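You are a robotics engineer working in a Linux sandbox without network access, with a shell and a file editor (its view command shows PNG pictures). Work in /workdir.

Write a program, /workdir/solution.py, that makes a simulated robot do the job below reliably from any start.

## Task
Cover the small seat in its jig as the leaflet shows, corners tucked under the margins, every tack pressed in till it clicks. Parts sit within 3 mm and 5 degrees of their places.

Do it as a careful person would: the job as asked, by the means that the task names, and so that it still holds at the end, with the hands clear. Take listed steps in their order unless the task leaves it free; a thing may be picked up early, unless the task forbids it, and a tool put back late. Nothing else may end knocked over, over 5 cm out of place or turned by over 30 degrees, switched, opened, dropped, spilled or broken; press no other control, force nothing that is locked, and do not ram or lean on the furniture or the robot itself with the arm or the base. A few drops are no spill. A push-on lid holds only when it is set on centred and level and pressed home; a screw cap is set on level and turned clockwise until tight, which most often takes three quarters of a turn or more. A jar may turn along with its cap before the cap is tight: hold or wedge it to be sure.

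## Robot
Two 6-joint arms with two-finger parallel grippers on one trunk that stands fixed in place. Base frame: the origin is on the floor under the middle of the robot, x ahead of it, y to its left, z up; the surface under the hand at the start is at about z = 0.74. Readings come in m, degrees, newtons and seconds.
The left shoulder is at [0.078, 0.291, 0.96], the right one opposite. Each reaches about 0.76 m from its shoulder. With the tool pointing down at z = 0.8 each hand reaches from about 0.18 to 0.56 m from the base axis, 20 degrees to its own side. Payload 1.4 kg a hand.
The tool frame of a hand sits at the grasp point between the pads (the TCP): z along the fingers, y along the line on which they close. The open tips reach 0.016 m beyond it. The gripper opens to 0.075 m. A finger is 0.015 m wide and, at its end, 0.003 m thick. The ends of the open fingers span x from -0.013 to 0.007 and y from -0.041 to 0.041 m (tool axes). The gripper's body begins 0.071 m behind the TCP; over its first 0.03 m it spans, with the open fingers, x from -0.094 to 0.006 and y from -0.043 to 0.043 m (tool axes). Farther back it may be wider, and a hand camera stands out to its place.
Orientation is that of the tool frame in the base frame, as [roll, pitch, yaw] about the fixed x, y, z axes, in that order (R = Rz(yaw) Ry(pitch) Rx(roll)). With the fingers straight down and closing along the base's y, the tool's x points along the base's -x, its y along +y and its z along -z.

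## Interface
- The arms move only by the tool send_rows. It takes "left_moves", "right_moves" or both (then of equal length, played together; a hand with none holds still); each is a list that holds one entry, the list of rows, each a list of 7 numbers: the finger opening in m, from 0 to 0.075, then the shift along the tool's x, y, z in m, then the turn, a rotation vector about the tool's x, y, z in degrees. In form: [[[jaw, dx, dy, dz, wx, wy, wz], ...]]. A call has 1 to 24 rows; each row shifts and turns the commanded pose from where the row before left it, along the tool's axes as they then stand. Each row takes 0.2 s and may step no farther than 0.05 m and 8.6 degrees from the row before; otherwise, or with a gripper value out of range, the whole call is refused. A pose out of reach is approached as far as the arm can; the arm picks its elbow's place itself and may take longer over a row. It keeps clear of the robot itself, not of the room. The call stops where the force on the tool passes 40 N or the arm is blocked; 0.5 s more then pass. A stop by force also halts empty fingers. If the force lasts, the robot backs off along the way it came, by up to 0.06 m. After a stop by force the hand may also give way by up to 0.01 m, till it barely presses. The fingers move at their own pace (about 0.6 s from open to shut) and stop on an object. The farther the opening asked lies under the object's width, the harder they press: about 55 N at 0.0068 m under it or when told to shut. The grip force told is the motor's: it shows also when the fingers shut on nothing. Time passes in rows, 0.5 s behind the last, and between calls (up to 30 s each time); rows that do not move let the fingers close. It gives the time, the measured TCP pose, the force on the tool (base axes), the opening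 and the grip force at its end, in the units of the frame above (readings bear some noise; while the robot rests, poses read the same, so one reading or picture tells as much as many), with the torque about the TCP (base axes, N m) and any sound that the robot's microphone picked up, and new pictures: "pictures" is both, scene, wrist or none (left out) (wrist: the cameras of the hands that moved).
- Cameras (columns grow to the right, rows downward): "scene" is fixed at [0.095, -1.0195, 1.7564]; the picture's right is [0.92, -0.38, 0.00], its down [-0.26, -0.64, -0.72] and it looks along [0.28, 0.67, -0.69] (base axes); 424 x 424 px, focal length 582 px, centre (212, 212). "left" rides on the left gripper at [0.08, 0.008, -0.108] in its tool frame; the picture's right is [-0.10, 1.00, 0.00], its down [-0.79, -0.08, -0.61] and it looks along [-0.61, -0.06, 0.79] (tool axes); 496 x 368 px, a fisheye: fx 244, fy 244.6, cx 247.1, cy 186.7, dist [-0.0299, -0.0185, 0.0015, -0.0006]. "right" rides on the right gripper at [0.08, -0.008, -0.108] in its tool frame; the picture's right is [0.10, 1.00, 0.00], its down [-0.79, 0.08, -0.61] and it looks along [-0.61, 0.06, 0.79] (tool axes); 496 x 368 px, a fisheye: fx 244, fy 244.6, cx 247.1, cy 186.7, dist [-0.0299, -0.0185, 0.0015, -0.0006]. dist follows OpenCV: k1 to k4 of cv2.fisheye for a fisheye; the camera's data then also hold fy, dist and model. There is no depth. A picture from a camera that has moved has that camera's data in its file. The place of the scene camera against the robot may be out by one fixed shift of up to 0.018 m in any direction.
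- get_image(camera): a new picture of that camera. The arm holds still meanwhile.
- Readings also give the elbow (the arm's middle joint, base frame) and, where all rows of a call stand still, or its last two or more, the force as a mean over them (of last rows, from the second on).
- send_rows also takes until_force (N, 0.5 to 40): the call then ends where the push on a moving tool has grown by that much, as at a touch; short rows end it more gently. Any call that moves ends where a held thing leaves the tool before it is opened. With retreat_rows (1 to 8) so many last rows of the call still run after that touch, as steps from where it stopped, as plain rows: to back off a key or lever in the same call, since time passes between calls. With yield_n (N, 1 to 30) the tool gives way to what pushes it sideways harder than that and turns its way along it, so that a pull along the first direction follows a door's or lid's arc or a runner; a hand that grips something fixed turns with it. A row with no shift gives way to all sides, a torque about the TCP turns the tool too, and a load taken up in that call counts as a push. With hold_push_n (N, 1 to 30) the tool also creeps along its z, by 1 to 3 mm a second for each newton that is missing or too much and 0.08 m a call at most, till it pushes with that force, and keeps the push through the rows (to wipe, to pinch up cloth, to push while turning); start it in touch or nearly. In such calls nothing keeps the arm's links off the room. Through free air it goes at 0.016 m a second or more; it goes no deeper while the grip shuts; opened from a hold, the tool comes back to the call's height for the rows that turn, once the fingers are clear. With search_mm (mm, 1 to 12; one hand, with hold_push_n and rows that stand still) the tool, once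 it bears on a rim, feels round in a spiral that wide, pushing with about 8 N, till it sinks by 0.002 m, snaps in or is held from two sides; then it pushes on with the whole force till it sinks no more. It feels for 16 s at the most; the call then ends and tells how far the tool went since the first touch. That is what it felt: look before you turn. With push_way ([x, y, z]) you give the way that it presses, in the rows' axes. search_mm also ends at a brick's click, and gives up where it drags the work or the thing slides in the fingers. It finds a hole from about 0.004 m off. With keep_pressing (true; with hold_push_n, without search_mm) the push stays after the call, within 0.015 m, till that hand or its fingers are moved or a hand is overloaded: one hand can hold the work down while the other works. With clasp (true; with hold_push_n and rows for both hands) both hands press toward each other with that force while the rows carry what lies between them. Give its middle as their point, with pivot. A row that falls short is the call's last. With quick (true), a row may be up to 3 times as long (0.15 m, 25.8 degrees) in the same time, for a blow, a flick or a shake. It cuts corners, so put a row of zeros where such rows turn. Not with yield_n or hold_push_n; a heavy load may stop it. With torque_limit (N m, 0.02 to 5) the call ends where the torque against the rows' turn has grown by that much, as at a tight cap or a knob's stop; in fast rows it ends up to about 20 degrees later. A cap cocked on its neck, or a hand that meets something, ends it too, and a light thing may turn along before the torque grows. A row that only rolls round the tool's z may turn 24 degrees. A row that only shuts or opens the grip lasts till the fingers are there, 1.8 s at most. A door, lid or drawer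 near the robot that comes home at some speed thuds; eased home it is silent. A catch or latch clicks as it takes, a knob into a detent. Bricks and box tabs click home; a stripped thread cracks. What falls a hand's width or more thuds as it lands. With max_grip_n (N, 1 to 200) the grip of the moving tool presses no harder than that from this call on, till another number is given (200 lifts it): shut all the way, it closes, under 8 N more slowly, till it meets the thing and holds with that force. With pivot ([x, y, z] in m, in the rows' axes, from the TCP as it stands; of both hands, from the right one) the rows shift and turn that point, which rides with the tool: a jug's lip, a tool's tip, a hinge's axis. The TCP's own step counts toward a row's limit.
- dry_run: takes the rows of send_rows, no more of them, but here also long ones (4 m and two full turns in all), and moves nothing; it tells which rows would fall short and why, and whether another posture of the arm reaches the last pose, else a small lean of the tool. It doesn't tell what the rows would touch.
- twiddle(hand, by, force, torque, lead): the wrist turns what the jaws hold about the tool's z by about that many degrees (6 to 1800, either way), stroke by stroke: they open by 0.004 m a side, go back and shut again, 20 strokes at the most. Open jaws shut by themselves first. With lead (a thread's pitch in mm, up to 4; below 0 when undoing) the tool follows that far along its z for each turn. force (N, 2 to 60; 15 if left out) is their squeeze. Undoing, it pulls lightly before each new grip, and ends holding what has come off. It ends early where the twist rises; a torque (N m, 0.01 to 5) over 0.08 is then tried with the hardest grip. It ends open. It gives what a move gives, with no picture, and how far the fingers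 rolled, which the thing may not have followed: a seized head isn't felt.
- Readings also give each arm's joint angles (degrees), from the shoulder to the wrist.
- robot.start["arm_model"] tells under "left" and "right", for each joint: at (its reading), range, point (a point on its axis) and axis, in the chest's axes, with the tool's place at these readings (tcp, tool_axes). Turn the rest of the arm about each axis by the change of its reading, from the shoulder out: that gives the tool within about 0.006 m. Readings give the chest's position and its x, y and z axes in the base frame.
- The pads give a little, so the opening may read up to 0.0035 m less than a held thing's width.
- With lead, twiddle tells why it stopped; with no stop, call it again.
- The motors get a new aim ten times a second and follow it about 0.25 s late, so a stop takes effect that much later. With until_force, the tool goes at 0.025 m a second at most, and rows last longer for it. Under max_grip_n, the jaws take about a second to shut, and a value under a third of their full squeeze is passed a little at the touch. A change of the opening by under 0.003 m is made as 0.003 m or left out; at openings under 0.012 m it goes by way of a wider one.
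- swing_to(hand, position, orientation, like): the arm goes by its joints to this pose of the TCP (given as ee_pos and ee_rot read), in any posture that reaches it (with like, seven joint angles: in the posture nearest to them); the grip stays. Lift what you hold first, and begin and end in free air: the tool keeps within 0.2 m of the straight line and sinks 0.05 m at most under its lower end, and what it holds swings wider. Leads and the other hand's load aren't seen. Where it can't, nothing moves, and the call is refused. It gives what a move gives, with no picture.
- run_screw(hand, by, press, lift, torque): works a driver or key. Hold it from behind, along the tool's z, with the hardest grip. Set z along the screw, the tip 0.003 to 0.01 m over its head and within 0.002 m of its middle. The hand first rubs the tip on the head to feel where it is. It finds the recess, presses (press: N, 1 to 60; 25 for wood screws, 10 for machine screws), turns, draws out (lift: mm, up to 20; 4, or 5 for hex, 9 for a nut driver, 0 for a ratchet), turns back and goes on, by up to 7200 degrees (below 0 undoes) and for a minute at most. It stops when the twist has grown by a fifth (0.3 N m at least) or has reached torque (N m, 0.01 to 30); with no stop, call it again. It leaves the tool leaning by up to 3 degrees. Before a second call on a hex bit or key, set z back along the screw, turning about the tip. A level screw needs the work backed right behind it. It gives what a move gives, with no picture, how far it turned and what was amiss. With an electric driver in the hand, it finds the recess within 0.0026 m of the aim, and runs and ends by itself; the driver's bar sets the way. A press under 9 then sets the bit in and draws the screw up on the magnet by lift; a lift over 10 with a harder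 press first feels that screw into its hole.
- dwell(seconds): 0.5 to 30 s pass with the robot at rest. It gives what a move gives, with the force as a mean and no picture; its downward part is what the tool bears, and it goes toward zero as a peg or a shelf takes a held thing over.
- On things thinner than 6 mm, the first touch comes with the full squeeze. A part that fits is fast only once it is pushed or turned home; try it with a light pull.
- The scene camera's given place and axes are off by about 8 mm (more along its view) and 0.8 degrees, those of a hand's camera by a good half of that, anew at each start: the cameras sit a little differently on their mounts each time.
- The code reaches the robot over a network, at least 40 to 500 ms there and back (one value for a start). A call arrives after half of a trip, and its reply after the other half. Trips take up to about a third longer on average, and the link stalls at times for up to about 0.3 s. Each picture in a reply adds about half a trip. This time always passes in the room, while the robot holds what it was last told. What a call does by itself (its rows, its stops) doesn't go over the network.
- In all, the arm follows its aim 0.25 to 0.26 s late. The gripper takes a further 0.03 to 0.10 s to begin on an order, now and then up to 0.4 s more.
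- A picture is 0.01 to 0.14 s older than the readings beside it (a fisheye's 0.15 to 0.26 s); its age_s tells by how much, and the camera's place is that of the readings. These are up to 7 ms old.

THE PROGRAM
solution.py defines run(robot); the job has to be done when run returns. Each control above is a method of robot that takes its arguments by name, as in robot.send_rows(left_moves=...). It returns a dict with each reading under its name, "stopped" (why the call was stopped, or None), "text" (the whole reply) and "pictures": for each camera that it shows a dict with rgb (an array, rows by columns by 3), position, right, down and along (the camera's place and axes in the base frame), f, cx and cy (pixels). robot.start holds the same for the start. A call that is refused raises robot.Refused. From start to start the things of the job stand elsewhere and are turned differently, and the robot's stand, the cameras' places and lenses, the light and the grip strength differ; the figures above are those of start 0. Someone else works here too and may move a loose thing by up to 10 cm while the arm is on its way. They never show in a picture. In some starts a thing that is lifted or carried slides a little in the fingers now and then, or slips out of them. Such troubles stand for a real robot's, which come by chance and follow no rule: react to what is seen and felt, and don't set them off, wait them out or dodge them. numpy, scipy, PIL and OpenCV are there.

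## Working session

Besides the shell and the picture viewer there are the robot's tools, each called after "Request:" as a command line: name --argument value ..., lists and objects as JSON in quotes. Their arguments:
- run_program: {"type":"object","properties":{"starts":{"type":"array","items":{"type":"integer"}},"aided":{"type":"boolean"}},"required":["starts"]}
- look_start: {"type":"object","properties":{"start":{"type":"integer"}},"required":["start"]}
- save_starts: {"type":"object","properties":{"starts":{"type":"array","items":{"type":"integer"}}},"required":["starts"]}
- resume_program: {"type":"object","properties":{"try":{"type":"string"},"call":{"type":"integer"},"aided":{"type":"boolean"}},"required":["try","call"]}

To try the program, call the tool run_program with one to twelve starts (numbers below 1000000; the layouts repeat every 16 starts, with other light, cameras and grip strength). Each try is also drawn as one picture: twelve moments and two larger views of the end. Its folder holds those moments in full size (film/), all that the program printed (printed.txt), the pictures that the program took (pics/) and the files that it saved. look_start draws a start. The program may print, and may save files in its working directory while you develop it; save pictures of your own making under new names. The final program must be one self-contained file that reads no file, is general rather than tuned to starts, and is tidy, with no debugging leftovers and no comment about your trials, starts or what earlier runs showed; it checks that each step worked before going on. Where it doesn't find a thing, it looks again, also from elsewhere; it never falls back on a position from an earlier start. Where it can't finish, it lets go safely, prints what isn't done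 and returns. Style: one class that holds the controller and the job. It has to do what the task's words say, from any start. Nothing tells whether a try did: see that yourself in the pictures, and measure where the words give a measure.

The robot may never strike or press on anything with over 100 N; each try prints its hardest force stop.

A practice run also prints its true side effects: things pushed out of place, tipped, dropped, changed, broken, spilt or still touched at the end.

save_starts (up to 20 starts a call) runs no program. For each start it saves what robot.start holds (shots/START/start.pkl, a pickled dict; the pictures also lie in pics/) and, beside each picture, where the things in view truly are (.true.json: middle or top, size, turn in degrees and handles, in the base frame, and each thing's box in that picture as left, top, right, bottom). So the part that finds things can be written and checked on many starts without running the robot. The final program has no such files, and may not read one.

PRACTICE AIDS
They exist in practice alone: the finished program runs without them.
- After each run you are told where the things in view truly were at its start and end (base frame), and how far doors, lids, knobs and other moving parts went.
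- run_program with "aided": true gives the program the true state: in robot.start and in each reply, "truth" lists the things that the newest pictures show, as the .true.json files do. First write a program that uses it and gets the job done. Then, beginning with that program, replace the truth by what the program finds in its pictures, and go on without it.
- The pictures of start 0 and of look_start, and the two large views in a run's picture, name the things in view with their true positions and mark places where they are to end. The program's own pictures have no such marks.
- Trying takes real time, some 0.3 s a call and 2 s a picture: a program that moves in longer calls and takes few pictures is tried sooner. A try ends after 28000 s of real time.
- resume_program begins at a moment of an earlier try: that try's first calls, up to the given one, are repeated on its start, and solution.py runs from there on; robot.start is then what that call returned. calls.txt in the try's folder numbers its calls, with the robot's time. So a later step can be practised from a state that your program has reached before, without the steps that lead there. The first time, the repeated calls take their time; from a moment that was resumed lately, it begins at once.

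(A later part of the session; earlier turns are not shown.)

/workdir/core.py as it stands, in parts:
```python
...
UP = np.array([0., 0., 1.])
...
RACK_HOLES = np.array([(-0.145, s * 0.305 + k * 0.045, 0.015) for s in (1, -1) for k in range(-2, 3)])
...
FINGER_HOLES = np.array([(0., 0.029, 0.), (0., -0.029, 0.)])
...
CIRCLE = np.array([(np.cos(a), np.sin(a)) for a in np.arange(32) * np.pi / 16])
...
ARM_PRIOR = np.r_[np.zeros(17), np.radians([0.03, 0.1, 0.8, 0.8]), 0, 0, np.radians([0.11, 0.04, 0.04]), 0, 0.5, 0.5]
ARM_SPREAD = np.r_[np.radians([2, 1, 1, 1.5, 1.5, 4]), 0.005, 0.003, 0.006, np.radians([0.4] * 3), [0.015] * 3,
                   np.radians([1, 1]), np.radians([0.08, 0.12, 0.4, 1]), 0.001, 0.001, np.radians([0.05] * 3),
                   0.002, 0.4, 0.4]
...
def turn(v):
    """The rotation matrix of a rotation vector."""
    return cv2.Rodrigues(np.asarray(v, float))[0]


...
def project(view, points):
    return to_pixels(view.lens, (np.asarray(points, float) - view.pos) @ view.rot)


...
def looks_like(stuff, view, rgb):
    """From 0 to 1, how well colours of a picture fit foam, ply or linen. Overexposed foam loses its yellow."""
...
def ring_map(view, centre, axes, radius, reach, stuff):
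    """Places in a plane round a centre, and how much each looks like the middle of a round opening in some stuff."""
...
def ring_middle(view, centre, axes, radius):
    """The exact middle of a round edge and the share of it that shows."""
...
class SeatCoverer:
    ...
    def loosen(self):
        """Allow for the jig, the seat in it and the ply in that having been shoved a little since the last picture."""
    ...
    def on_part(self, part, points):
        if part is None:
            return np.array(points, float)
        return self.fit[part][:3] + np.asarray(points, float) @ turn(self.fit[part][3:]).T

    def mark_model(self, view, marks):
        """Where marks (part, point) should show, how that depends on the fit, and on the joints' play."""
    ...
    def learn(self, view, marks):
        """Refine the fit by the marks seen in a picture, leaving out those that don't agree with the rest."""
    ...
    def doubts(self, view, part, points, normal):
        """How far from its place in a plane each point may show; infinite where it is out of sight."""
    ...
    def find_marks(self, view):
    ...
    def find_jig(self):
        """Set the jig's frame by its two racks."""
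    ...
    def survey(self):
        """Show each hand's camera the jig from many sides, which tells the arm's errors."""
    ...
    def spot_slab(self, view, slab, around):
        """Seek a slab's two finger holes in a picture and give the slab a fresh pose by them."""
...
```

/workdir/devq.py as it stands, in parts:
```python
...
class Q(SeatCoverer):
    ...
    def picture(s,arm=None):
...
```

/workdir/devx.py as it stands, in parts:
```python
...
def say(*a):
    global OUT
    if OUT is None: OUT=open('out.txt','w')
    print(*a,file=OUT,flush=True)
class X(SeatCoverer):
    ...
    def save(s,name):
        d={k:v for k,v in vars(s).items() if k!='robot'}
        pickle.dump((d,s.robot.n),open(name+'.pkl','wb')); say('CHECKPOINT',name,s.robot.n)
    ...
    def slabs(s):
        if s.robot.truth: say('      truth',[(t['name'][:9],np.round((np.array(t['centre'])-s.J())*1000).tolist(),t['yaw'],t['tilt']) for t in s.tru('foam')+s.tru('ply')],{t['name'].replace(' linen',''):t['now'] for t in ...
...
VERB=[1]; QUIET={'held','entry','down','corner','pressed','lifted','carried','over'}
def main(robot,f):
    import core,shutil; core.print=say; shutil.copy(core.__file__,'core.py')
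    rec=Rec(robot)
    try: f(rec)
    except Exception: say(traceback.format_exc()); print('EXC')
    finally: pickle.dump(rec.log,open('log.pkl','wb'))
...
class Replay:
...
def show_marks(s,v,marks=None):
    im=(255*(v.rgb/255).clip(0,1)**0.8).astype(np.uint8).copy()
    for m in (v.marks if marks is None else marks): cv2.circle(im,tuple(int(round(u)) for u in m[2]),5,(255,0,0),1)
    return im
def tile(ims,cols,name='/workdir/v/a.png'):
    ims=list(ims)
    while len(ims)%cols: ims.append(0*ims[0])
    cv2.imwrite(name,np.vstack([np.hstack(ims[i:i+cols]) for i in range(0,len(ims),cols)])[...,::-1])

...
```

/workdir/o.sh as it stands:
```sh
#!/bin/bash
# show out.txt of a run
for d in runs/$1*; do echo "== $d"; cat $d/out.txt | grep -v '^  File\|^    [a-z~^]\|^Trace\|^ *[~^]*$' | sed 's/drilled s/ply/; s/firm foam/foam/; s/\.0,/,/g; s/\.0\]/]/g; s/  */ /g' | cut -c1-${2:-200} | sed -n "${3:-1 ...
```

View /workdir/v/a.png

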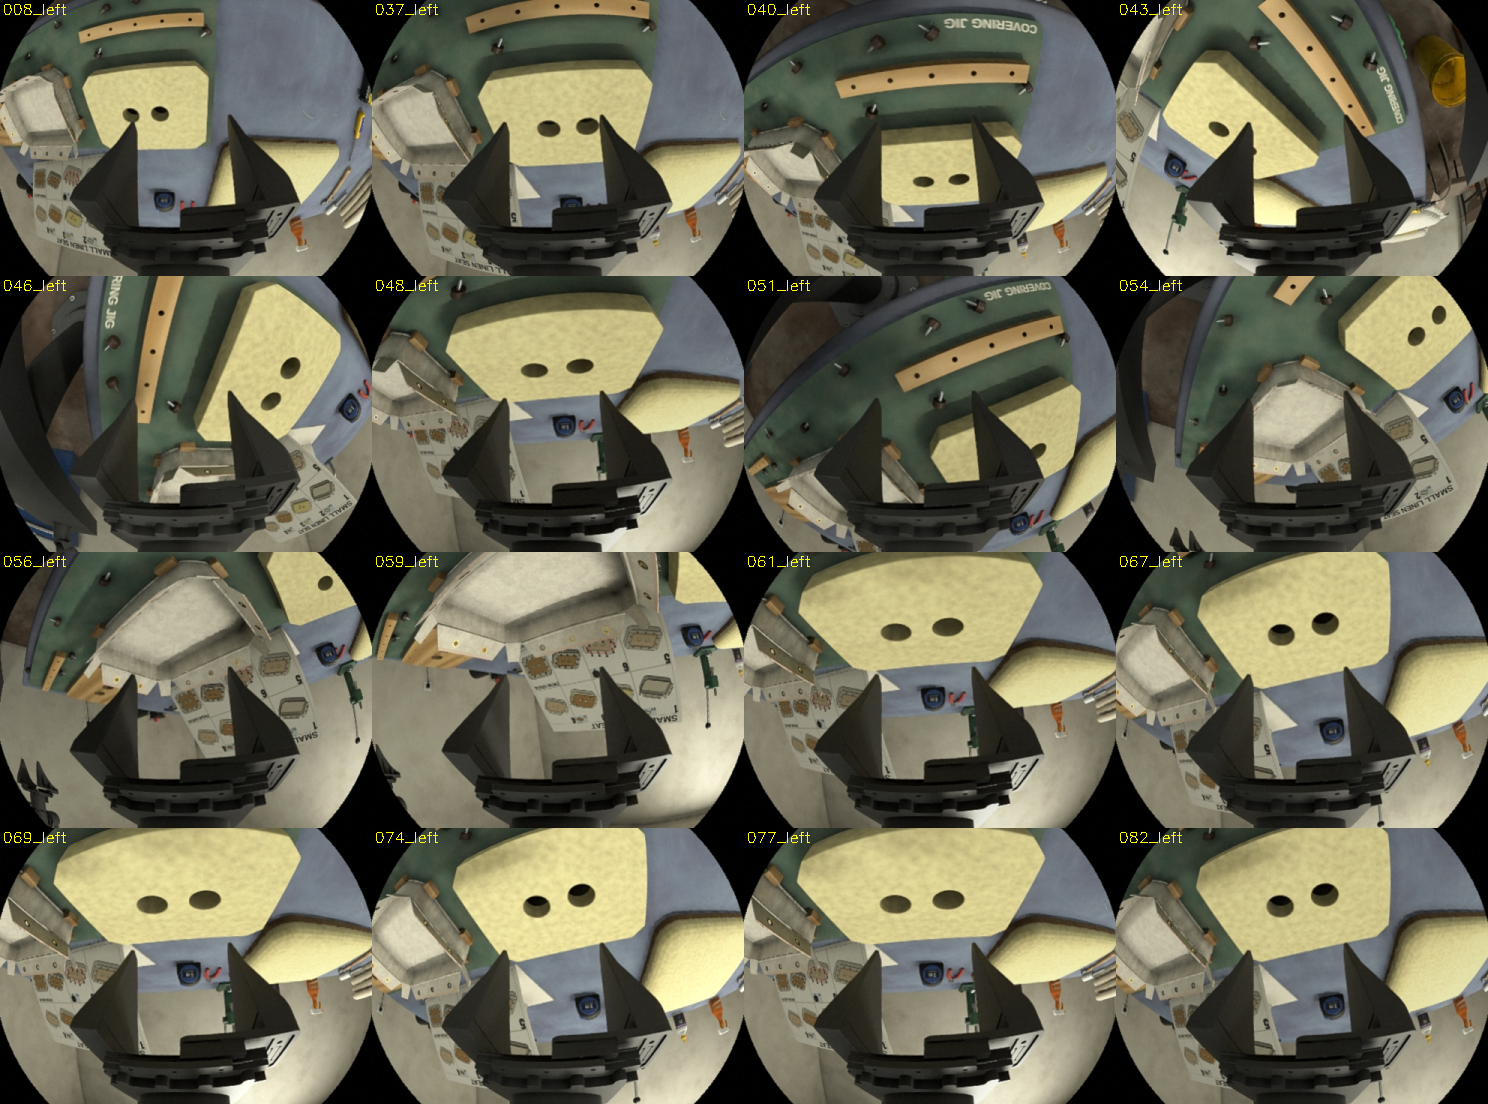

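Request:
save_starts --starts '[400,404,407]'

```text
shots/400: start.pkl, pics/000_scene.true.json, pics/000_right.true.json, pics/000_left.true.json
shots/404: start.pkl, pics/000_scene.true.json, pics/000_right.true.json, pics/000_left.true.json
shots/407: start.pkl, pics/000_scene.true.json, pics/000_right.true.json, pics/000_left.true.json
```

```bash
cd /workdir && cat > dev_full.py <<'E'
import sys; sys.path.insert(0,'/workdir')
from devx import *
import time
class Y(X):
    def prepare(s): X.prepare(s); s.slabs(); s.save('folded')
    def centre_seat(s): s.save('tacked'); X.centre_seat(s)
def job(r):
    s=Y(r); VERB[0]=0
    try: s.run()
    finally: say(s.holes,'cpu',round(time.process_time()),'t',s.reply['time_s']); s.save('end')
def run(robot): main(robot,job)
E
cp dev_full.py solution.py
```

```text
(no output)
```

Request:
run_program --starts '[407,404,400]' --aided true

```text
start 407: the program ran to its end; ended at 1666 s after 643 calls; force stops 2, the hardest at 40 N; side effects: none; picture: runs/072_start407/film.png
truly, at the start (base frame, m): firm foam slab middle [0.485, 0.225, 0.775], turned -90.0 degrees; drilled seat ply middle [0.485, -0.385, 0.765], turned -90.0 degrees; press tack middle [0.356, 0.146, 0.76], turned -36.0 degrees; press tack middle [0.265, 0.057, 0.76], turned 25.0 degrees; press tack middle [0.266, 0.225, 0.76], turned 48.0 degrees; press tack middle [0.273, 0.17, 0.76], turned 120.0 degrees; press tack middle [0.34, 0.339, 0.76], turned 131.0 degrees; press tack middle [0.344, -0.267, 0.76], turned 158.0 degrees; press tack middle [0.242, -0.425, 0.748], turned 121.0 degrees; press tack middle [0.306, -0.059, 0.76], turned -79.0 degrees; press tack middle [0.271, -0.177, 0.76], turned -7.0 degrees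; press tack middle [0.343, -0.358, 0.76], turned -152.0 degrees; front right linen corner middle [0.368, -0.197, 0.811], turned to -35.1 degrees (shut -60.0, open 93.0); front left linen corner middle [0.368, 0.037, 0.811], turned to -35.1 degrees (shut -60.0, open 93.0); left linen margin middle [0.46, 0.051, 0.812], turned to -35.1 degrees (shut -60.0, open 93.0); right linen margin middle [0.46, -0.211, 0.812], turned to -35.1 degrees (shut -60.0, open 93.0)
truly, at the end (base frame, m): firm foam slab middle [0.46, -0.079, 0.771], turned -90.0 degrees; drilled seat ply middle [0.46, -0.081, 0.79], turned -90.0 degrees; press tack middle [0.535, -0.02, 0.798], turned 119.0 degrees; press tack middle [0.489, 0.021, 0.798], turned 173.0 degrees; press tack middle [0.383, -0.021, 0.798], turned 166.0 degrees; press tack middle [0.429, 0.02, 0.798], turned 168.0 degrees; press tack middle [0.384, -0.081, 0.798], turned 159.0 degrees; press tack middle [0.43, -0.182, 0.798], turned -135.0 degrees; press tack middle [0.384, -0.141, 0.798], turned -163.0 degrees; press tack middle [0.49, -0.181, 0.798], turned 166.0 degrees; press tack middle [0.536, -0.14, 0.798], turned -134.0 degrees; press tack middle [0.536, -0.08, 0.798], turned -164.0 degrees; front right linen corner middle [0.389, -0.178, 0.796], turned to 90.7 degrees (shut -60.0, open 93.0); right linen margin middle [0.461, -0.184, 0.798], turned to 90.8 degrees (shut -60.0, open 93.0)
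truly, parts that move: front right linen corner turns from -60 (shut) to 93 (open) degrees: -35.1 at the start, -36.2 to 92.9 on the way, 90.7 at the end; front left linen corner turns from -60 (shut) to 93 (open) degrees: -35.1 at the start, -36 to 90.9 on the way, 90.7 at the end; left linen margin turns from -60 (shut) to 93 (open) degrees: -35.1 at the start, -35.4 to 91.4 on the way, 91.2 at the end; right linen margin turns from -60 (shut) to 93 (open) degrees: -35.1 at the start, -35.6 to 91.4 on the way, 90.8 at the end; front linen margin turns from -60 (shut) to 93 (open) degrees: -35.1 at the start, -48.4 to 91.4 on the way, 91.2 at the end; back right linen corner turns from -60 (shut) to 93 (open) degrees: -35.1 at the start, -35.4 to 92.5 on the way, 90.3 at the end; yellow air stapler magazine slide slides from 0 (shut) to 110 (open) mm: 0 at the start, 0 to 0 on the way, 0 at the end; yellow air stapler trigger turns from 0 (shut) to 14 (open) degrees: -0 at the start, -0 to -0 on the way, -0 at the end

start 404: the program ran to its end; ended at 640 s after 247 calls; force stops 0; side effects: none; picture: runs/072_start404/film.png
truly, at the start (base frame, m): firm foam slab middle [0.535, 0.125, 0.775], turned -90.0 degrees; drilled seat ply middle [0.535, -0.485, 0.765], turned -90.0 degrees; press tack middle [0.32, -0.176, 0.76], turned -106.0 degrees; press tack middle [0.399, 0.132, 0.76], turned -9.0 degrees; press tack middle [0.289, 0.084, 0.75], turned -172.0 degrees; press tack middle [0.408, 0.06, 0.76], turned 91.0 degrees; press tack middle [0.325, 0.142, 0.76], turned 0.0 degrees; press tack middle [0.306, -0.581, 0.76], turned -5.0 degrees; press tack middle [0.398, -0.58, 0.76], turned 86.0 degrees; press tack middle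 [0.288, -0.302, 0.748], turned -103.0 degrees; press tack middle [0.285, -0.495, 0.751], turned 137.0 degrees; press tack middle [0.369, -0.322, 0.76], turned -56.0 degrees; front left linen corner middle [0.418, -0.063, 0.811], turned to -35.1 degrees (shut -60.0, open 93.0); front right linen corner middle [0.418, -0.297, 0.811], turned to -35.1 degrees (shut -60.0, open 93.0); left linen margin middle [0.51, -0.049, 0.812], turned to -35.1 degrees (shut -60.0, open 93.0); right linen margin middle [0.51, -0.311, 0.812], turned to -35.1 degrees (shut -60.0, open 93.0)
truly, at the end (base frame, m): firm foam slab middle [0.573, 0.101, 0.775], turned -86.0 degrees; drilled seat ply middle [0.535, -0.485, 0.765], turned -90.0 degrees; press tack middle [0.324, -0.177, 0.76], turned -19.0 degrees; press tack middle [0.398, 0.128, 0.76], turned -96.0 degrees; press tack middle [0.289, 0.086, 0.749], turned 146.0 degrees; press tack middle [0.412, 0.06, 0.76], turned 4.0 degrees; press tack middle [0.325, 0.138, 0.76], turned -86.0 degrees; press tack middle [0.306, -0.584, 0.76], turned -91.0 degrees; press tack middle [0.401, -0.58, 0.76], turned 0.0 degrees; press tack middle [0.288, -0.302, 0.748], turned -103.0 degrees; press tack middle [0.285, -0.495, 0.751], turned 137.0 degrees; press tack middle [0.372, -0.32, 0.76], turned 31.0 degrees; front right linen corner middle [0.418, -0.297, 0.811], turned to -35.3 degrees (shut -60.0, open 93.0); right linen margin middle [0.51, -0.312, 0.812], turned to -35.3 degrees (shut -60.0, open 93.0); front linen margin middle [0.403, -0.18, 0.812], turned to -35.3 degrees (shut -60.0, open 93.0)
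truly, parts that move: front left linen corner turns from -60 (shut) to 93 (open) degrees: -35.1 at the start, -35.3 to -35.1 on the way, -35.3 at the end; front right linen corner turns from -60 (shut) to 93 (open) degrees: -35.1 at the start, -35.3 to -35.1 on the way, -35.3 at the end; left linen margin turns from -60 (shut) to 93 (open) degrees: -35.1 at the start, -35.3 to -35.1 on the way, -35.3 at the end; right linen margin turns from -60 (shut) to 93 (open) degrees: -35.1 at the start, -35.3 to -35.1 on the way, -35.3 at the end; yellow air stapler magazine slide slides from 0 (shut) to 110 (open) mm: 0 at the start, 0 to 0 on the way, 0 at the end; yellow air stapler trigger turns from 0 (shut) to 14 (open) degrees: -0 at the start, -0 to -0 on the way, -0 at the end; front linen margin turns from -60 (shut) to 93 (open) degrees: -35.1 at the start, -35.3 to -35.1 on the way, -35.3 at the end; back right linen corner turns from -60 (shut) to 93 (open) degrees: -35.1 at the start, -35.3 to -35.1 on the way, -35.3 at the end

start 400: the program ran to its end; ended at 1646 s after 631 calls; force stops 0; side effects: none; picture: runs/072_start400/film.png
truly, at the start (base frame, m): firm foam slab middle [0.535, 0.225, 0.775], turned -90.0 degrees; drilled seat ply middle [0.535, -0.385, 0.765], turned -90.0 degrees; press tack middle [0.369, 0.065, 0.76], turned 102.0 degrees; press tack middle [0.4, 0.233, 0.76], turned 176.0 degrees; press tack middle [0.331, 0.334, 0.76], turned -90.0 degrees; press tack middle [0.453, 0.385, 0.748], turned 67.0 degrees; press tack middle [0.41, 0.267, 0.76], turned 49.0 degrees; press tack middle [0.34, -0.099, 0.76], turned -162.0 degrees; press tack middle [0.287, -0.024, 0.751], turned 170.0 degrees;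 press tack middle [0.334, -0.478, 0.76], turned 177.0 degrees; press tack middle [0.323, -0.291, 0.76], turned -22.0 degrees; press tack middle [0.315, -0.232, 0.76], turned -87.0 degrees; front linen margin middle [0.403, -0.08, 0.812], turned to -35.1 degrees (shut -60.0, open 93.0); front left linen corner middle [0.418, 0.037, 0.811], turned to -35.1 degrees (shut -60.0, open 93.0); front right linen corner middle [0.418, -0.197, 0.811], turned to -35.1 degrees (shut -60.0, open 93.0); left linen margin middle [0.51, 0.051, 0.812], turned to -35.1 degrees (shut -60.0, open 93.0)
truly, at the end (base frame, m): firm foam slab middle [0.511, -0.082, 0.771], turned -90.0 degrees; drilled seat ply middle [0.51, -0.081, 0.79], turned -90.0 degrees; press tack middle [0.586, -0.021, 0.798], turned 176.0 degrees; press tack middle [0.434, -0.082, 0.798], turned 109.0 degrees; press tack middle [0.434, -0.142, 0.798], turned 121.0 degrees; press tack middle [0.434, -0.022, 0.798], turned 161.0 degrees; press tack middle [0.539, 0.02, 0.798], turned 123.0 degrees; press tack middle [0.54, -0.182, 0.798], turned -102.0 degrees; press tack middle [0.586, -0.081, 0.798], turned 176.0 degrees; press tack middle [0.48, -0.182, 0.798], turned 151.0 degrees; press tack middle [0.586, -0.141, 0.798], turned 169.0 degrees; yellow air stapler magazine slide middle [0.365, 0.818, 0.762], slid to 0.0 (shut 0.0, open 0.11); front right linen corner middle [0.439, -0.178, 0.796], turned to 90.7 degrees (shut -60.0, open 93.0)
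truly, parts that move: front linen margin turns from -60 (shut) to 93 (open) degrees: -35.1 at the start, -41.6 to 92.2 on the way, 91.2 at the end; front left linen corner turns from -60 (shut) to 93 (open) degrees: -35.1 at the start, -35.3 to 91.3 on the way, 90.7 at the end; front right linen corner turns from -60 (shut) to 93 (open) degrees: -35.1 at the start, -35.3 to 93 on the way, 90.7 at the end; left linen margin turns from -60 (shut) to 93 (open) degrees: -35.1 at the start, -35.4 to 91.8 on the way, 91.2 at the end; back left linen corner turns from -60 (shut) to 93 (open) degrees: -35.1 at the start, -36.8 to 90.9 on the way, 90.7 at the end; yellow air stapler magazine slide slides from 0 (shut) to 110 (open) mm: 0 at the start, 0 to 0 on the way, 0 at the end; yellow air stapler trigger turns from 0 (shut) to 14 (open) degrees: -0 at the start, -0 to -0 on the way, -0 at the end; right linen margin turns from -60 (shut) to 93 (open) degrees: -35.1 at the start, -35.4 to 91.3 on the way, 90.8 at the end
```

```bash
cd /workdir && cp final_v6.py solution.py; cp final_v7.py solution.py; ./o.sh 072_start404 260; ./o.sh 072_start407 260 1,14
```

```text
== runs/072_start404
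#46 l found [ 0.025 0.3054 0.0379 0.0001 -0. -0.0003] t 99 p [-29 42 144] w 0.075
 truth [('foam', [25, 305, 23], -90, 0), ('ply', [25, -305, 13], -90, 0)] {}
#48 r plan right [41. 4.5247] 0.016 [0. 0. 0.004] t 107 p [-215 -351 246] w 0.075
 !57 None stopped in row 4 (right hand): the held thing left the tool; the commanded pose is now the measured []
the foam has left the fingers; looking again
#63 l found [0.029 0.3035 0.038 0. 0. 0.0041] t 146 p [ 11 292 118] w 0.075
 truth [('foam', [29, 302, 23], -90, 0), ('ply', [25, -305, 13], -90, 0)] {}
#64 r plan right [46. 2.0835] 0.016 [0. 0. 0.004] t 152 p [-253 -356 244] w 0.0528
 !74 None stopped in row 4 (right hand): the held thing left the tool; the commanded pose is now the measured []
the foam has left the fingers; looking again
#80 l found [0.0327 0.3024 0.038 0.0001 0. 0.0038] t 192 p [ 15 299 116] w 0.075
 truth [('foam', [33, 301, 23], -90, 0), ('ply', [25, -305, 13], -90, 0)] {}
#81 r plan right [46. 2.0835] 0.016 [0. 0. 0.004] t 198 p [-251 -355 244] w 0.0527
 !92 None stopped in row 4 (right hand): the held thing left the tool; the commanded pose is now the measured []
the foam has left the fingers; looking again
#98 l found [0.0381 0.2986 0.038 0. 0. 0.0145] t 242 p [ 27 290 121] w 0.075
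 truth [('foam', [37, 297, 23], -89, 0), ('ply', [25, -305, 13], -90, 0)] {}
#99 r plan right [46. 2.0835] 0.016 [0. 0. 0.004] t 248 p [-252 -356 243] w 0.0534
the right hand doesn't get to its place; looking again
#110 l found [0.0384 0.2989 0.038 0. 0. 0.0155] t 273 p [ 36 292 123] w 0.075
 truth [('foam', [37, 297, 23], -89, 0), ('ply', [25, -305, 13], -90, 0)] {}
#111 r plan right [46. 2.0835] 0.016 [0. 0. 0.004] t 279 p [-256 -355 258] w 0.0541
the right hand doesn't get to its place; looking again
#122 l found [0.0381 0.2988 0.038 0. 0. 0.0147] t 305 p [ 35 292 122] w 0.075
 truth [('foam', [37, 297, 23], -89, 0), ('ply', [25, -305, 13], -90, 0)] {}
#123 r plan right [46. 2.0835] 0.016 [0. 0. 0.004] t 310 p [-258 -358 256] w 0.054
the right hand doesn't get to its place; looking again
#134 l found [0.0389 0.2992 0.038 0. 0. 0.0146] t 337 p [ 35 290 122] w 0.075
 truth [('foam', [37, 297, 23], -89, 0), ('ply', [25, -305, 13], -90, 0)] {}
#135 r plan right [46. 2.0835] 0.016 [0. 0. 0.004] t 342 p [-258 -358 258] w 0.0542
the right hand doesn't get to its place; looking again
#146 l found [0.0383 0.2982 0.038 0. 0. 0.0145] t 369 p [ 36 293 122] w 0.075
 truth [('foam', [37, 297, 23], -89, 0), ('ply', [25, -305, 13], -90, 0)] {}
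#147 r plan right [46. 2.0835] 0.016 [0. 0. 0.004] t 375 p [-250 -367 248] w 0.0542
the right hand doesn't get to its place; looking again
#158 l found [0.0392 0.299 0.038 0. 0. 0.0136] t 401 p [ 36 293 124] w 0.075
 truth [('foam', [37, 297, 23], -89, 0), ('ply', [25, -305, 13], -90, 0)] {}
#159 r plan right [46. 2.0835] 0.016 [0. 0. 0.004] t 406 p [-256 -356 253] w 0.054
 !169 None stopped in row 4 (right hand): the held thing left the tool; the commanded pose is now the measured []
the foam has left the fingers; looking again
#175 l found [0.044 0.2954 0.038 0. 0. 0.0287] t 448 p [ 28 287 116] w 0.075
 truth [('foam', [43, 295, 23], -89, 0), ('ply', [25, -305, 13], -90, 0)] {}
#176 r plan right [46. 2.0835] 0.016 [0. 0. 0.004] t 454 p [-252 -355 247] w 0.0531
 !186 None stopped in row 5 (right hand): the held thing left the tool; the commanded pose is now the measured []
the foam has left the fingers; looking again
#192 l found [0.0486 0.2935 0.038 0. 0. 0.0394] t 495 p [ 32 287 117] w 0.075
 truth [('foam', [49, 292, 23], -88, 0), ('ply', [25, -305, 13], -90, 0)] {}
#193 r plan right [46. 2.0835] 0.016 [0. 0. 0.004] t 501 p [-252 -355 247] w 0.0533
the right hand doesn't get to its place; looking again
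#205 l found [0.0479 0.295 0.038 0. 0. 0.0423] t 528 p [ 17 298 134] w 0.075
 truth [('foam', [49, 292, 23], -88, 0), ('ply', [25, -305, 13], -90, 0)] {}
#206 r plan right [46. 2.0835] 0.016 [0. 0. 0.004] t 533 p [-258 -356 258] w 0.054
the right hand doesn't get to its place; looking again
#217 l found [0.0475 0.2935 0.038 0. 0. 0.0405] t 559 p [ 21 299 135] w 0.075
 truth [('foam', [49, 292, 23], -88, 0), ('ply', [25, -305, 13], -90, 0)] {}
#218 r plan right [46. 2.0835] 0.016 [0. 0. 0.004] t 565 p [-258 -356 260] w 0.054
 !226 None stopped in row 6 (right hand): the held thing left the tool; the commanded pose is now the measured []
the foam has left the fingers; looking again
#232 l found [ 0.0607 0.2856 0.0375 -0. -0. 0.0378] t 601 p [ 34 278 114] w 0.075
 truth [('foam', [61, 284, 23], -88, 0), ('ply', [25, -305, 13], -90, 0)] {}
#233 r plan right [46. 2.0835] 0.016 [0. 0. 0.004] t 607 p [-254 -358 246] w 0.0532
 !241 None stopped in row 4 (right hand): the held thing left the tool; the commanded pose is now the measured []
the foam has left the fingers; looking again
Not done: the foam doesn't sit in the middle of the seat.
['empty', 'empty', 'empty', 'empty', 'empty', 'empty', 'empty', 'empty', 'empty', 'empty'] cpu 18 t 639.5
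CHECKPOINT end 247
== runs/072_start407
#44 l found [ 0.025 0.3055 0.0378 0.0001 -0. -0.0003] t 96 p [-30 38 141] w 0.0751
 truth [('foam', [25, 305, 23], -90, 0), ('ply', [25, -305, 13], -90, 0)] {}
#44 l plan left [25. 0.] 0.016 [0. 0. 0.004] t 96 p [-30 38 141] w 0.0751
#64 r found [ 0.001 0.0002 0.0328 -0.0003 0. -0.0123] t 148 p [ 5 11 119] w 0.0751
 truth [('foam', [1, -1, 19], -91, 0), ('ply', [25, -305, 13], -90, 0)] {'front margin': -36.1}
#64 r found [ 0.0251 -0.3051 0.017 -0.0011 0.0014 -0.0008] t 148 p [ 5 11 119] w 0.0751
 truth [('foam', [1, -1, 19], -91, 0), ('ply', [25, -305, 13], -90, 0)] {'front margin': -36.1}
#64 r plan right [25. 0.] 0.0 [0. 0. 0.034] t 148 p [ 5 11 119] w 0.0751
#89 r found [ 0.001 -0.0007 0.0429 0.0001 0.001 0.0054] t 211 p [ 11 10 136] w 0.0751
 truth [('foam', [1, 1, 19], -90, 0), ('ply', [2, -1, 38], -90, 0)] {'front margin': -48.0}
#90 l fold back left corner left [0.119 0.147 0.068] [ 0.41 -0.23 -0.88] [-0.91 -0.12 -0.39] t 217 p [-208 616 246] w 0.053
#97 r fold back right corner right [ 0.12 -0.146 0.068] [ 0.35 0.32 -0.88] [-0.91 -0.1 -0.39] t 243 p [-175 -440 249] w 0.0751
#102 r fold front left corner right [-0.122 0.145 0.068] [ 0. 0. -1.] [ 0.53 -0.85 0. ] t 259 p [ 63 -100 80] w 0.0
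#107 r fold front right corner right [-0.121 -0.146 0.068] [ 0.36 -0.31 -0.88] [-0.2 0.9 -0.39] t 275 p [-72 99 80] w 0.0
```

```bash
cd /workdir && cat > t110.py <<'E'
from devq import *
class R(Q):
    def visit(s,arm,pose,jaw): return True
s=R('070_start407'); s.find_jig(); s.survey()
print(s.name,s.fit[s.foam.part],s.fit[s.ply.part]); print(np.sqrt(np.diag(s.covariance))[s.foam.part])
ims=[]
for k in range(5):
    v=s.picture()
    if k%2: print('spot',s.spot_slab(v,s.foam,s.foam.home))
    axes=np.eye(3)[:2]
    print(s.name,'tool',v.tool_pos.round(3),s.doubts(v,s.foam.part,FINGER_HOLES,UP))
    for point,reach,grain in zip(FINGER_HOLES,*s.doubts(v,s.foam.part,FINGER_HOLES,UP)):
        places,scores=ring_map(v,s.on_part(s.foam.part,point),axes,0.016,min(reach,0.018),'foam')
        m,share=ring_middle(v,places[scores.argmax()],axes,0.016); print('   ',scores.max().round(2),share.round(2),m.round(4))
    m=s.find_marks(v); n=s.learn(v,m); print('   marks',len(m),n,s.fit[s.foam.part])
    ims.append(np.vstack([show_marks(s,v),(255*np.dstack([looks_like('foam',v,v.rgb)]*3)).astype(np.uint8)]))
tile(ims[:3],3)
E
python t110.py
```

```text
059_left [ 0.0249  0.3054  0.0379  0.     -0.     -0.0011] [ 0.0251 -0.305   0.017  -0.0012  0.0008  0.0003]
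[0.0005 0.0002 0.0003 0.002  0.002  0.0091]
061_left tool [-0.01   0.31   0.116] (array([0.0061, 0.0063]), array([0.0014, 0.0015]))
    1.0 0.87 [0.0245 0.3357 0.0379]
    1.0 0.85 [0.0248 0.278  0.0379]
   marks 3 3 [0.0248 0.3055 0.0379 0.     0.     0.001 ]
spot True
067_left tool [0.001 0.3   0.148] (array([0.0553, 0.057 ]), array([0.0011, 0.0012]))
    1.0 0.93 [0.0254 0.3353 0.038 ]
    1.0 0.92 [0.0255 0.2774 0.038 ]
   marks 3 3 [0.0251 0.306  0.038  0.     0.     0.0021]
069_left tool [-0.005  0.309  0.118] (array([0.0061, 0.0063]), array([0.0014, 0.0014]))
    1.0 0.89 [0.0248 0.3353 0.038 ]
    1.0 0.83 [0.025  0.2776 0.038 ]
   marks 3 3 [0.025  0.3059 0.0379 0.     0.     0.002 ]
spot True
074_left tool [0.006 0.299 0.149] (array([0.0546, 0.0562]), array([0.0011, 0.0012]))
    1.0 0.89 [0.0251 0.335  0.038 ]
    1.0 0.9 [0.0253 0.277  0.038 ]
   marks 3 3 [0.0246 0.3057 0.038  0.     0.     0.0027]
077_left tool [-0.005  0.308  0.118] (array([0.0059, 0.0061]), array([0.0013, 0.0014]))
    1.0 0.89 [0.0246 0.3346 0.038 ]
    1.0 0.86 [0.0245 0.2769 0.038 ]
   marks 3 3 [0.0247 0.3057 0.038  0.0001 0.     0.0016]
```

```bash
cd /workdir && sed -n 783,800p core.py && cat > t110.py <<'E'
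from devq import *
class R(Q):
    def visit(s,arm,pose,jaw): return True
    def tip_marks(s,v): v.width=0.075; return SeatCoverer.tip_marks(s,v)
    def make_view(s,arm,j): arm.width=0.075; return Q.make_view(s,arm,j)
    def learn(s,v,m):
        tag=lambda m:'h' if m[0]=='hand' else 'r' if m[0] is None else 'F' if m[0]==s.foam.part else 'P' if m[0]==s.ply.part else 'e'
        if m: px=s.mark_model(v,m)[0].reshape(-1,2)
        n=Q.learn(s,v,m)
        print(s.name,' '.join(tag(k)+('' if any(k is o for o in v.marks) else '!')+str((k[2]-p).round(1)) for k,p in zip(m,px)) if m else '')
        return n
s=R('070_start407'); s.find_jig(); s.survey()
print(s.name,s.fit[s.foam.part],s.fit[s.ply.part]); print(np.sqrt(np.diag(s.covariance))[s.foam.part])
ims=[]
for k in range(7):
    v=s.picture()
    if k%2: s.loosen(); print('spot',s.spot_slab(v,s.foam,s.foam.home))
    m=s.find_marks(v); n=s.learn(v,m); print('   marks',len(m),n,s.fit[s.foam.part])
    ims.append(show_marks(s,v,m))
tile(ims[:3],3)
E
python t110.py
```

```text
            tip, base = project(view, view.tool_pos + np.array([point, point - [0.004, 0, 0.01]]) @ view.tool_rot.T)
            way = unit(base - tip)
            along, across = np.mgrid[-26:26:0.25, -20:20:0.25]
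            pixels = tip + along[..., None] * way + across[..., None] * [way[1], -way[0]]
            red = sample(view.rgb[..., 0], pixels)
            bright, dark = np.median(red[:24]), np.percentile(red[-40:], 12)
            _, labels, boxes, _ = cv2.connectedComponentsWithStats((red < (bright + dark) / 2).astype(np.uint8))
            finger = labels == np.bincount(labels[-8:].ravel(), minlength=2)[1:].argmax() + 1
            if bright < 1.9 * dark or not finger.any() or finger[:24].any():
                continue
            end = along[finger].min()
            if 15 < (finger & (along < end + 6)).sum() / 16 < 45:
                marks.append(('hand', point, pixels[finger & (along < end + 2)].mean(0) - way, 0.5))
        return marks

    def hand_mask(self, view):
        """The pixels that the arm's own hand and the robot's body leave free."""
        free = np.zeros(view.rgb.shape[:2], np.uint8)
008_left r[-1.4 -2.7] r[-1.5 -1.3] r[-1.4  0.1] r[-1.4  1.6] r[-1.3  3.2]
008_left r[-0.5 -6.6] r[ 0.4 -3.7] r[ 1.3 -0.4] r[2.2 3.2] r[2.7 7.1]
012_right h[-5.4  9.3] h[-10.5   9.4] P[-0.1 -0.1] P[-0.1 -0.2] P[-0.1 -0.2] P[-0.1  0.1] P[0.2 0.2] P[0.3 0.3] P[-0.1  0. ] P[0.3 0.1] P[-0.2  0.1] P[ 0. -0.] P[ 0. -0.] e[ 0.5 -0.9]
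014_right r[-2.7 -2.2] r[-2.8 -2.2] r[-2.6 -2.3] r[-2. -2.] r[-1.5 -1.7] P[-1.1  0.4] P[-1.2  0.4] P[-0.8  0.6] P[-0.5  0.2] P[-0.3  0.5] e[-0.7  0.7]
017_right h[ 0.1 -0.2] r[-1.7 -1.1] r[-1.7 -0.7] r[-1.6 -0.5] r[-1.5 -0.3] r[-1.4 -0.3] P[-1.3 -0.6] P[-1.2 -0.3] P[-1.5 -0.9] P[-1.7 -0.7] P[-1.5 -0.4] P[-1.  -0.2] P[-1.1 -0.3] P[-1.2 -0.9] P[-1.3 -0.5]
020_right h[-0.3 -0.3] r[-2.3  3.9] r[-2.   3.3] r[-1.8  2.6] P[0.1 3.4] P[0.2 3. ] P[0.1 2.4] P[-1.   4.3] P[-0.9  3.5] P[-0.8  2.5] P[-0.4  3.9] P[-0.5  2. ] P[-0.8  4.4] P[-0.1  2.9] P[-0.2  3.5]
022_right h[ 0.9 -0.2] h[-0.4 -0.1] P[-1.  -0.9] P[-1.2 -0.7] P[-1.  -0.5] P[-0.5 -1. ] P[-0.5 -0.7] P[-0.2 -0.3] P[-0.9 -0.3] P[-0.8 -1.1] P[-0.5 -0.2] P[-0.7 -1.2] P[-0.7 -0.4] P[-0.8 -0.8] e[-1.6  0.8]
025_right h[ 0.3 -0.8] r[-0.5  0. ] r[-0.5 -0.3] r[-0.3 -0.4] r[-0.2 -0.6] r[ 0.2 -0.6] P[0.3 0.1] P[-0.2  0. ] P[-0.1 -0.1] P[ 0.2 -0.2] P[0.2 0.1] P[ 0.4 -0.3] P[-0.2  0. ] e[ 0.6 -0.5]
028_right h[ 1.7 -0. ] r[-0.2  0.6] P[0.3 0.8] P[0.6 0.6] P[0.6 0.6] P[0.3 0.8] P[0.3 0.7] P[0.5 0.4] P[0.4 0.5] P[0.4 0.7] P[0.4 0.7]
030_right h[-0.7  0.4] P[ 0.2 -0.1] P[ 0.1 -0.3] P[ 0.2 -0.3] P[ 0.3 -0.3] P[ 0.1 -0.2] e[-0.  -0.6] e[ 0.2 -1.2] e[ 0.5 -1.1]
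033_right h[0.6 0.3] r[-0.1 -0.7] r[-0.1 -0.8] r[-0.  -0.9] e[ 0.2 -0.9] e[-0.3 -0.9] e[-0.4 -0.8] e[-0.7 -0.8] e[-0.  -0.6] e[-0.3 -0.5] e[-0.5 -0.3]
037_left h[-8.7 -4.1] r[7.  1.4] r[7.3 2.3] r[7.2 3.1] r[6.9 3.9] r[6.1 4.4] F[ 2.1 -0.3] e[-4.   8.8]
040_left r[8.1 1.2] r[7.8 2. ] r[6.8 2.7] r[5.1 3.4] r[3.4 3.7]
043_left h[-0.  0.] r[-0.1 -0.6] r[ 0.3 -0.6] r[ 0.6 -0.7] r[ 0.6 -0.9] r[ 0.4 -1. ]
046_left h[4.2 1. ] r[ 2.3 -0.2] r[2.5 0.1] r[3.2 0.3] r[3.6 0.3]
048_left 
051_left r[ 2.2 -0.6] r[ 2.5 -0.3] r[2.9 0.2] r[3.3 0.6] r[3.5 1. ]
054_left h[1.4 0.2] r[ 1.7 -1.1]
056_left h[ 0.6 -0.1] h[-0.9 -0.3]
059_left e[2.7 5.8] e![ -6.9 -11.2]
059_left [ 0.0064  0.3094  0.038   0.     -0.     -0.0101] [ 0.0252 -0.305   0.0171 -0.0013  0.0006  0.0002]
[0.002  0.0007 0.0003 0.002  0.002  0.0596]
061_left h[-0.5 -0.3]
   marks 1 1 [ 0.0064  0.3094  0.038   0.     -0.     -0.0102]
spot True
067_left h![-18.7  -6. ]
   marks 1 0 [0.0129 0.3089 0.038  0.     0.     0.0027]
069_left h[-0.5 -0.3]
   marks 1 1 [0.0129 0.3089 0.038  0.     0.     0.0027]
spot True
074_left h![-18.3  -8.5]
   marks 1 0 [0.0135 0.3084 0.038  0.     0.     0.0131]
077_left h[-0.3 -0.2] e[-2.5  2.3]
   marks 2 2 [0.0135 0.3084 0.038  0.     0.     0.0131]
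spot True
082_left h![-18.4  -8. ]
   marks 1 0 [0.0134 0.3099 0.038  0.     0.     0.0078]
084_left h[-0.3 -0.1]
   marks 1 1 [0.0134 0.3099 0.038  0.     0.     0.0078]
```

```bash
cd /workdir && cat >> t110.py <<'E'
print(s.fit[s.arms['left'].params].round(4)); print((s.fit[s.arms['left'].params]-ARM_PRIOR)/ARM_SPREAD)
axes=np.eye(3)[:2]
print(s.name,'tool',v.tool_pos.round(3),s.doubts(v,s.foam.part,FINGER_HOLES,UP))
v=s.picture(); print(s.name,s.spot_slab(v,s.foam,s.foam.home),s.fit[s.foam.part],v.tool_pos,v.pos)
for point,reach,grain in zip(FINGER_HOLES,*s.doubts(v,s.foam.part,FINGER_HOLES,UP)):
    places,scores=ring_map(v,s.on_part(s.foam.part,point),axes,0.016,min(reach,0.018),'foam')
    m,share=ring_middle(v,places[scores.argmax()],axes,0.016); print('   ',reach,scores.max().round(2),share.round(2),m.round(4))
im=show_marks(s,v,[])
for p in FINGER_HOLES:
    cv2.polylines(im,[project(v,s.on_part(s.foam.part,p+np.c_[0.016*CIRCLE,np.zeros(32)])).round().astype(np.int32)],True,(255,0,0))
for p in RACK_HOLES: cv2.circle(im,tuple(int(u) for u in project(v,p)),3,(0,255,255))
tile(ims[:2]+[im],3)
E
python t110.py | tail -8
```

```text
[-0.0154  0.0275 -0.0184 -0.0415  0.0003  0.0609 -0.0029  0.0034  0.0024  0.0028 -0.0047 -0.0128  0.0008  0.0031  0.0232 -0.0088  0.1363  0.0013  0.0015  0.0217  0.0587  0.0005  0.0005  0.0019
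  0.0007  0.0007 -0.0001  0.3087  0.6846]
[-0.442   1.5783 -1.0566 -1.5838  0.0108  0.872  -0.5867  1.123   0.4041  0.4024 -0.6724 -1.8368  0.0556  0.2097  1.5464 -0.5032  7.8078  0.5719 -0.0937  1.1041  2.563   0.5188  0.5114  0.
  0.      0.     -0.0369 -0.4781  0.4614]
084_left tool [0.009 0.311 0.093] (array([0.0656, 0.0671]), array([0.001, 0.001]))
089_left True [0.0136 0.3096 0.038  0.     0.     0.0051] [0.0273 0.3001 0.121 ] [-0.0568  0.3263  0.2204]
    0.05010592391198668 0.93 0.55 [0.0135 0.3344 0.038 ]
    0.05126069536823081 0.96 0.5 [0.0135 0.2848 0.038 ]
```

View /workdir/v/a.png

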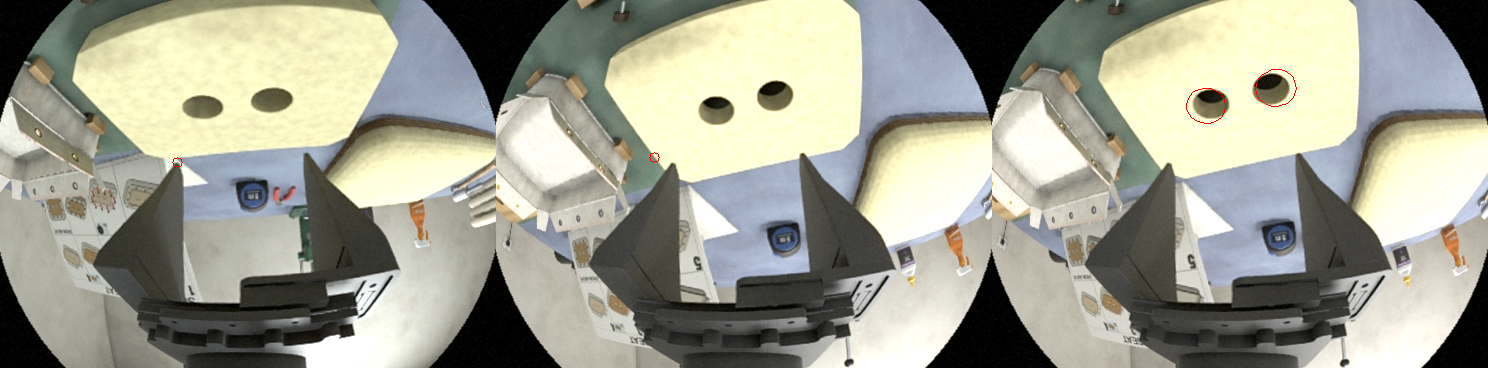

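```bash
cd /workdir && cat > t111.py <<'E'
from devq import *
ims=[]
class R(Q):
    def visit(s,arm,pose,jaw): return True
    def tip_marks(s,v): v.width=0.075; return SeatCoverer.tip_marks(s,v)
    def make_view(s,arm,j): arm.width=0.075; return Q.make_view(s,arm,j)
    def learn(s,v,m):
        im=show_marks(s,v,m)
        if s.name in('037_left','040_left'):
            for f in s.margins:
                if f.part:
                    print(f.name,s.doubts(v,f.part,f.eyelets,turn(s.fit[f.part][3:])@f.inward)[0].round(3))
                    for p in f.eyelets: cv2.circle(im,tuple(int(u) for u in project(v,s.on_part(f.part,p))),2,(0,255,255))
            ims.append(cv2.resize(im,None,fx=1.5,fy=1.5))
        n=Q.learn(s,v,m)
        a=s.arms[v.side]; z=(s.fit[a.params]-ARM_PRIOR)/ARM_SPREAD; print(s.name,n,np.abs(z).max().round(1),np.abs(z).argmax())
        return n
s=R('070_start407'); s.find_jig(); s.survey(); tile(ims,2)
E
python t111.py
```

```text
008_left 5 0.5 5
008_left 5 1.2 5
012_right 14 1.5 7
014_right 11 1.5 7
017_right 15 1.3 8
020_right 15 1.3 0
022_right 15 1.3 0
025_right 14 1.5 20
028_right 11 1.8 20
030_right 9 1.9 20
033_right 11 2.0 20
back margin [0.041 0.035 0.03 ]
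left margin [inf inf]
right margin [0.024   inf]
front margin [inf inf inf]
037_left 8 3.9 16
back margin [0.014 0.012   inf]
left margin [inf inf]
right margin [0.011 0.01 ]
front margin [inf inf inf]
040_left 5 5.3 16
043_left 6 5.4 16
046_left 5 5.9 16
048_left 0 5.9 16
051_left 5 6.9 16
054_left 2 7.1 16
056_left 2 7.0 16
059_left 1 7.4 16
```

View /workdir/v/a.png

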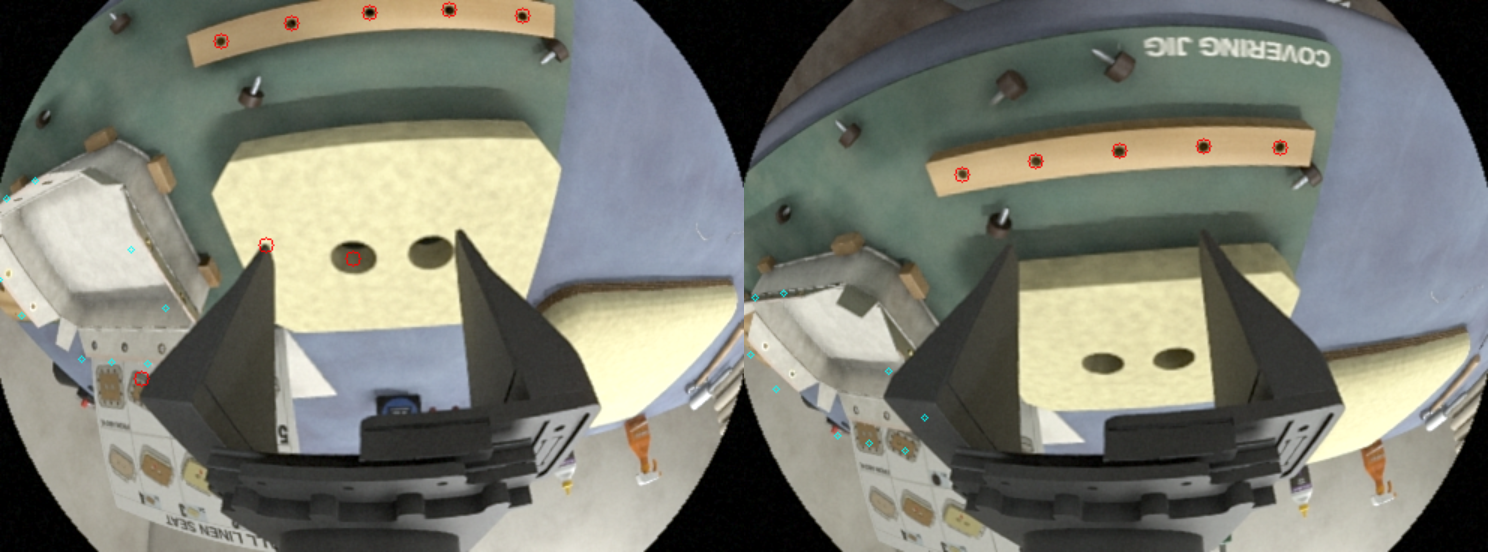

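```bash
cd /workdir && ls runs/*/log.pkl | wc -l; ls -d runs/06* runs/07* | tr '\n' ' '; nproc; cat > t112.py <<'E'
from devx import *
import glob
from multiprocessing import Pool
def one(run):
    out=[]
    class R(X):
        def note(s,*a): pass
        def ring_marks(s,view,part,points,axes,radii,stuff):
            m=X.ring_marks(s,view,part,points,axes,radii,stuff)
            if stuff=='linen' and m:
                ax=axes@turn(s.fit[part][3:]).T
                reach=s.doubts(view,part,[k[1] for k in m],np.cross(*ax))[0]
                stage='cov' if s.ply.covered else 'survey' if s.robot.n<46 else 'slab'
                out.extend((stage,r) for r in reach)
            return m
    import core; core.print=lambda *a:None; VERB[0]=0
    s=R(Replay(run))
    try: s.prepare()
    except BaseException as e: out.append(('err'+type(e).__name__,s.robot.n))
    return out
if __name__=='__main__':
    runs=[f.split('/')[1] for f in sorted(glob.glob('runs/07[2]*/log.pkl'))]
    for run,o in zip(runs,Pool(3).map(one,runs)):
        print(run,{k:(len(v),np.percentile(v,[50,90,100]).round(3).tolist()) for k in sorted({a for a,_ in o}) for v in [[b for a,b in o if a==k]]})
E
python t112.py
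```

```text
133
runs/060_start144 runs/060_start145 runs/060_start161 runs/060_start173 runs/061_start144 runs/061_start145 runs/061_start164 runs/061_start166 runs/061_start174 runs/062_start208 runs/062_start209 runs/062_start210 runs/062_start211 runs/062_start212 runs/062_start213 runs/062_start214 runs/062_start215 runs/062_start216 runs/062_start217 runs/062_start221 runs/062_start222 runs/064_start224 runs/064_start227 runs/064_start228 runs/064_start231 runs/064_start233 runs/064_start234 runs/064_start235 runs/064_start236 runs/064_start238 runs/064_start239 runs/064_start243 runs/064_start259 runs/066_start300 runs/066_start301 runs/066_start302 runs/066_start303 runs/066_start304 runs/066_start305 runs/066_start306 runs/066_start307 runs/066_start315 runs/066_start323 runs/066_start331 runs/066_start339 runs/068_start145 runs/068_start173 runs/068_start301 runs/068_start305 runs/069_start173 runs/069_start305 runs/070_start400 runs/070_start401 runs/070_start402 runs/070_start403 runs/070_start404 runs/070_start405 runs/070_start406 runs/070_start407 runs/070_start411 runs/070_start413 runs/070_start414 runs/070_start417 runs/072_start400 runs/072_start404 runs/072_start407 2
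072_start400 {'cov': (15, [0.006, 0.007, 0.009]), 'slab': (41, [0.006, 0.01, 0.017]), 'survey': (28, [0.007, 0.01, 0.022])}
072_start404 {'errTrouble': (1, [243.0, 243.0, 243.0]), 'slab': (16, [0.008, 0.016, 0.017]), 'survey': (17, [0.007, 0.011, 0.031])}
072_start407 {'cov': (15, [0.006, 0.007, 0.008]), 'slab': (42, [0.006, 0.009, 0.012]), 'survey': (26, [0.007, 0.012, 0.024])}
```

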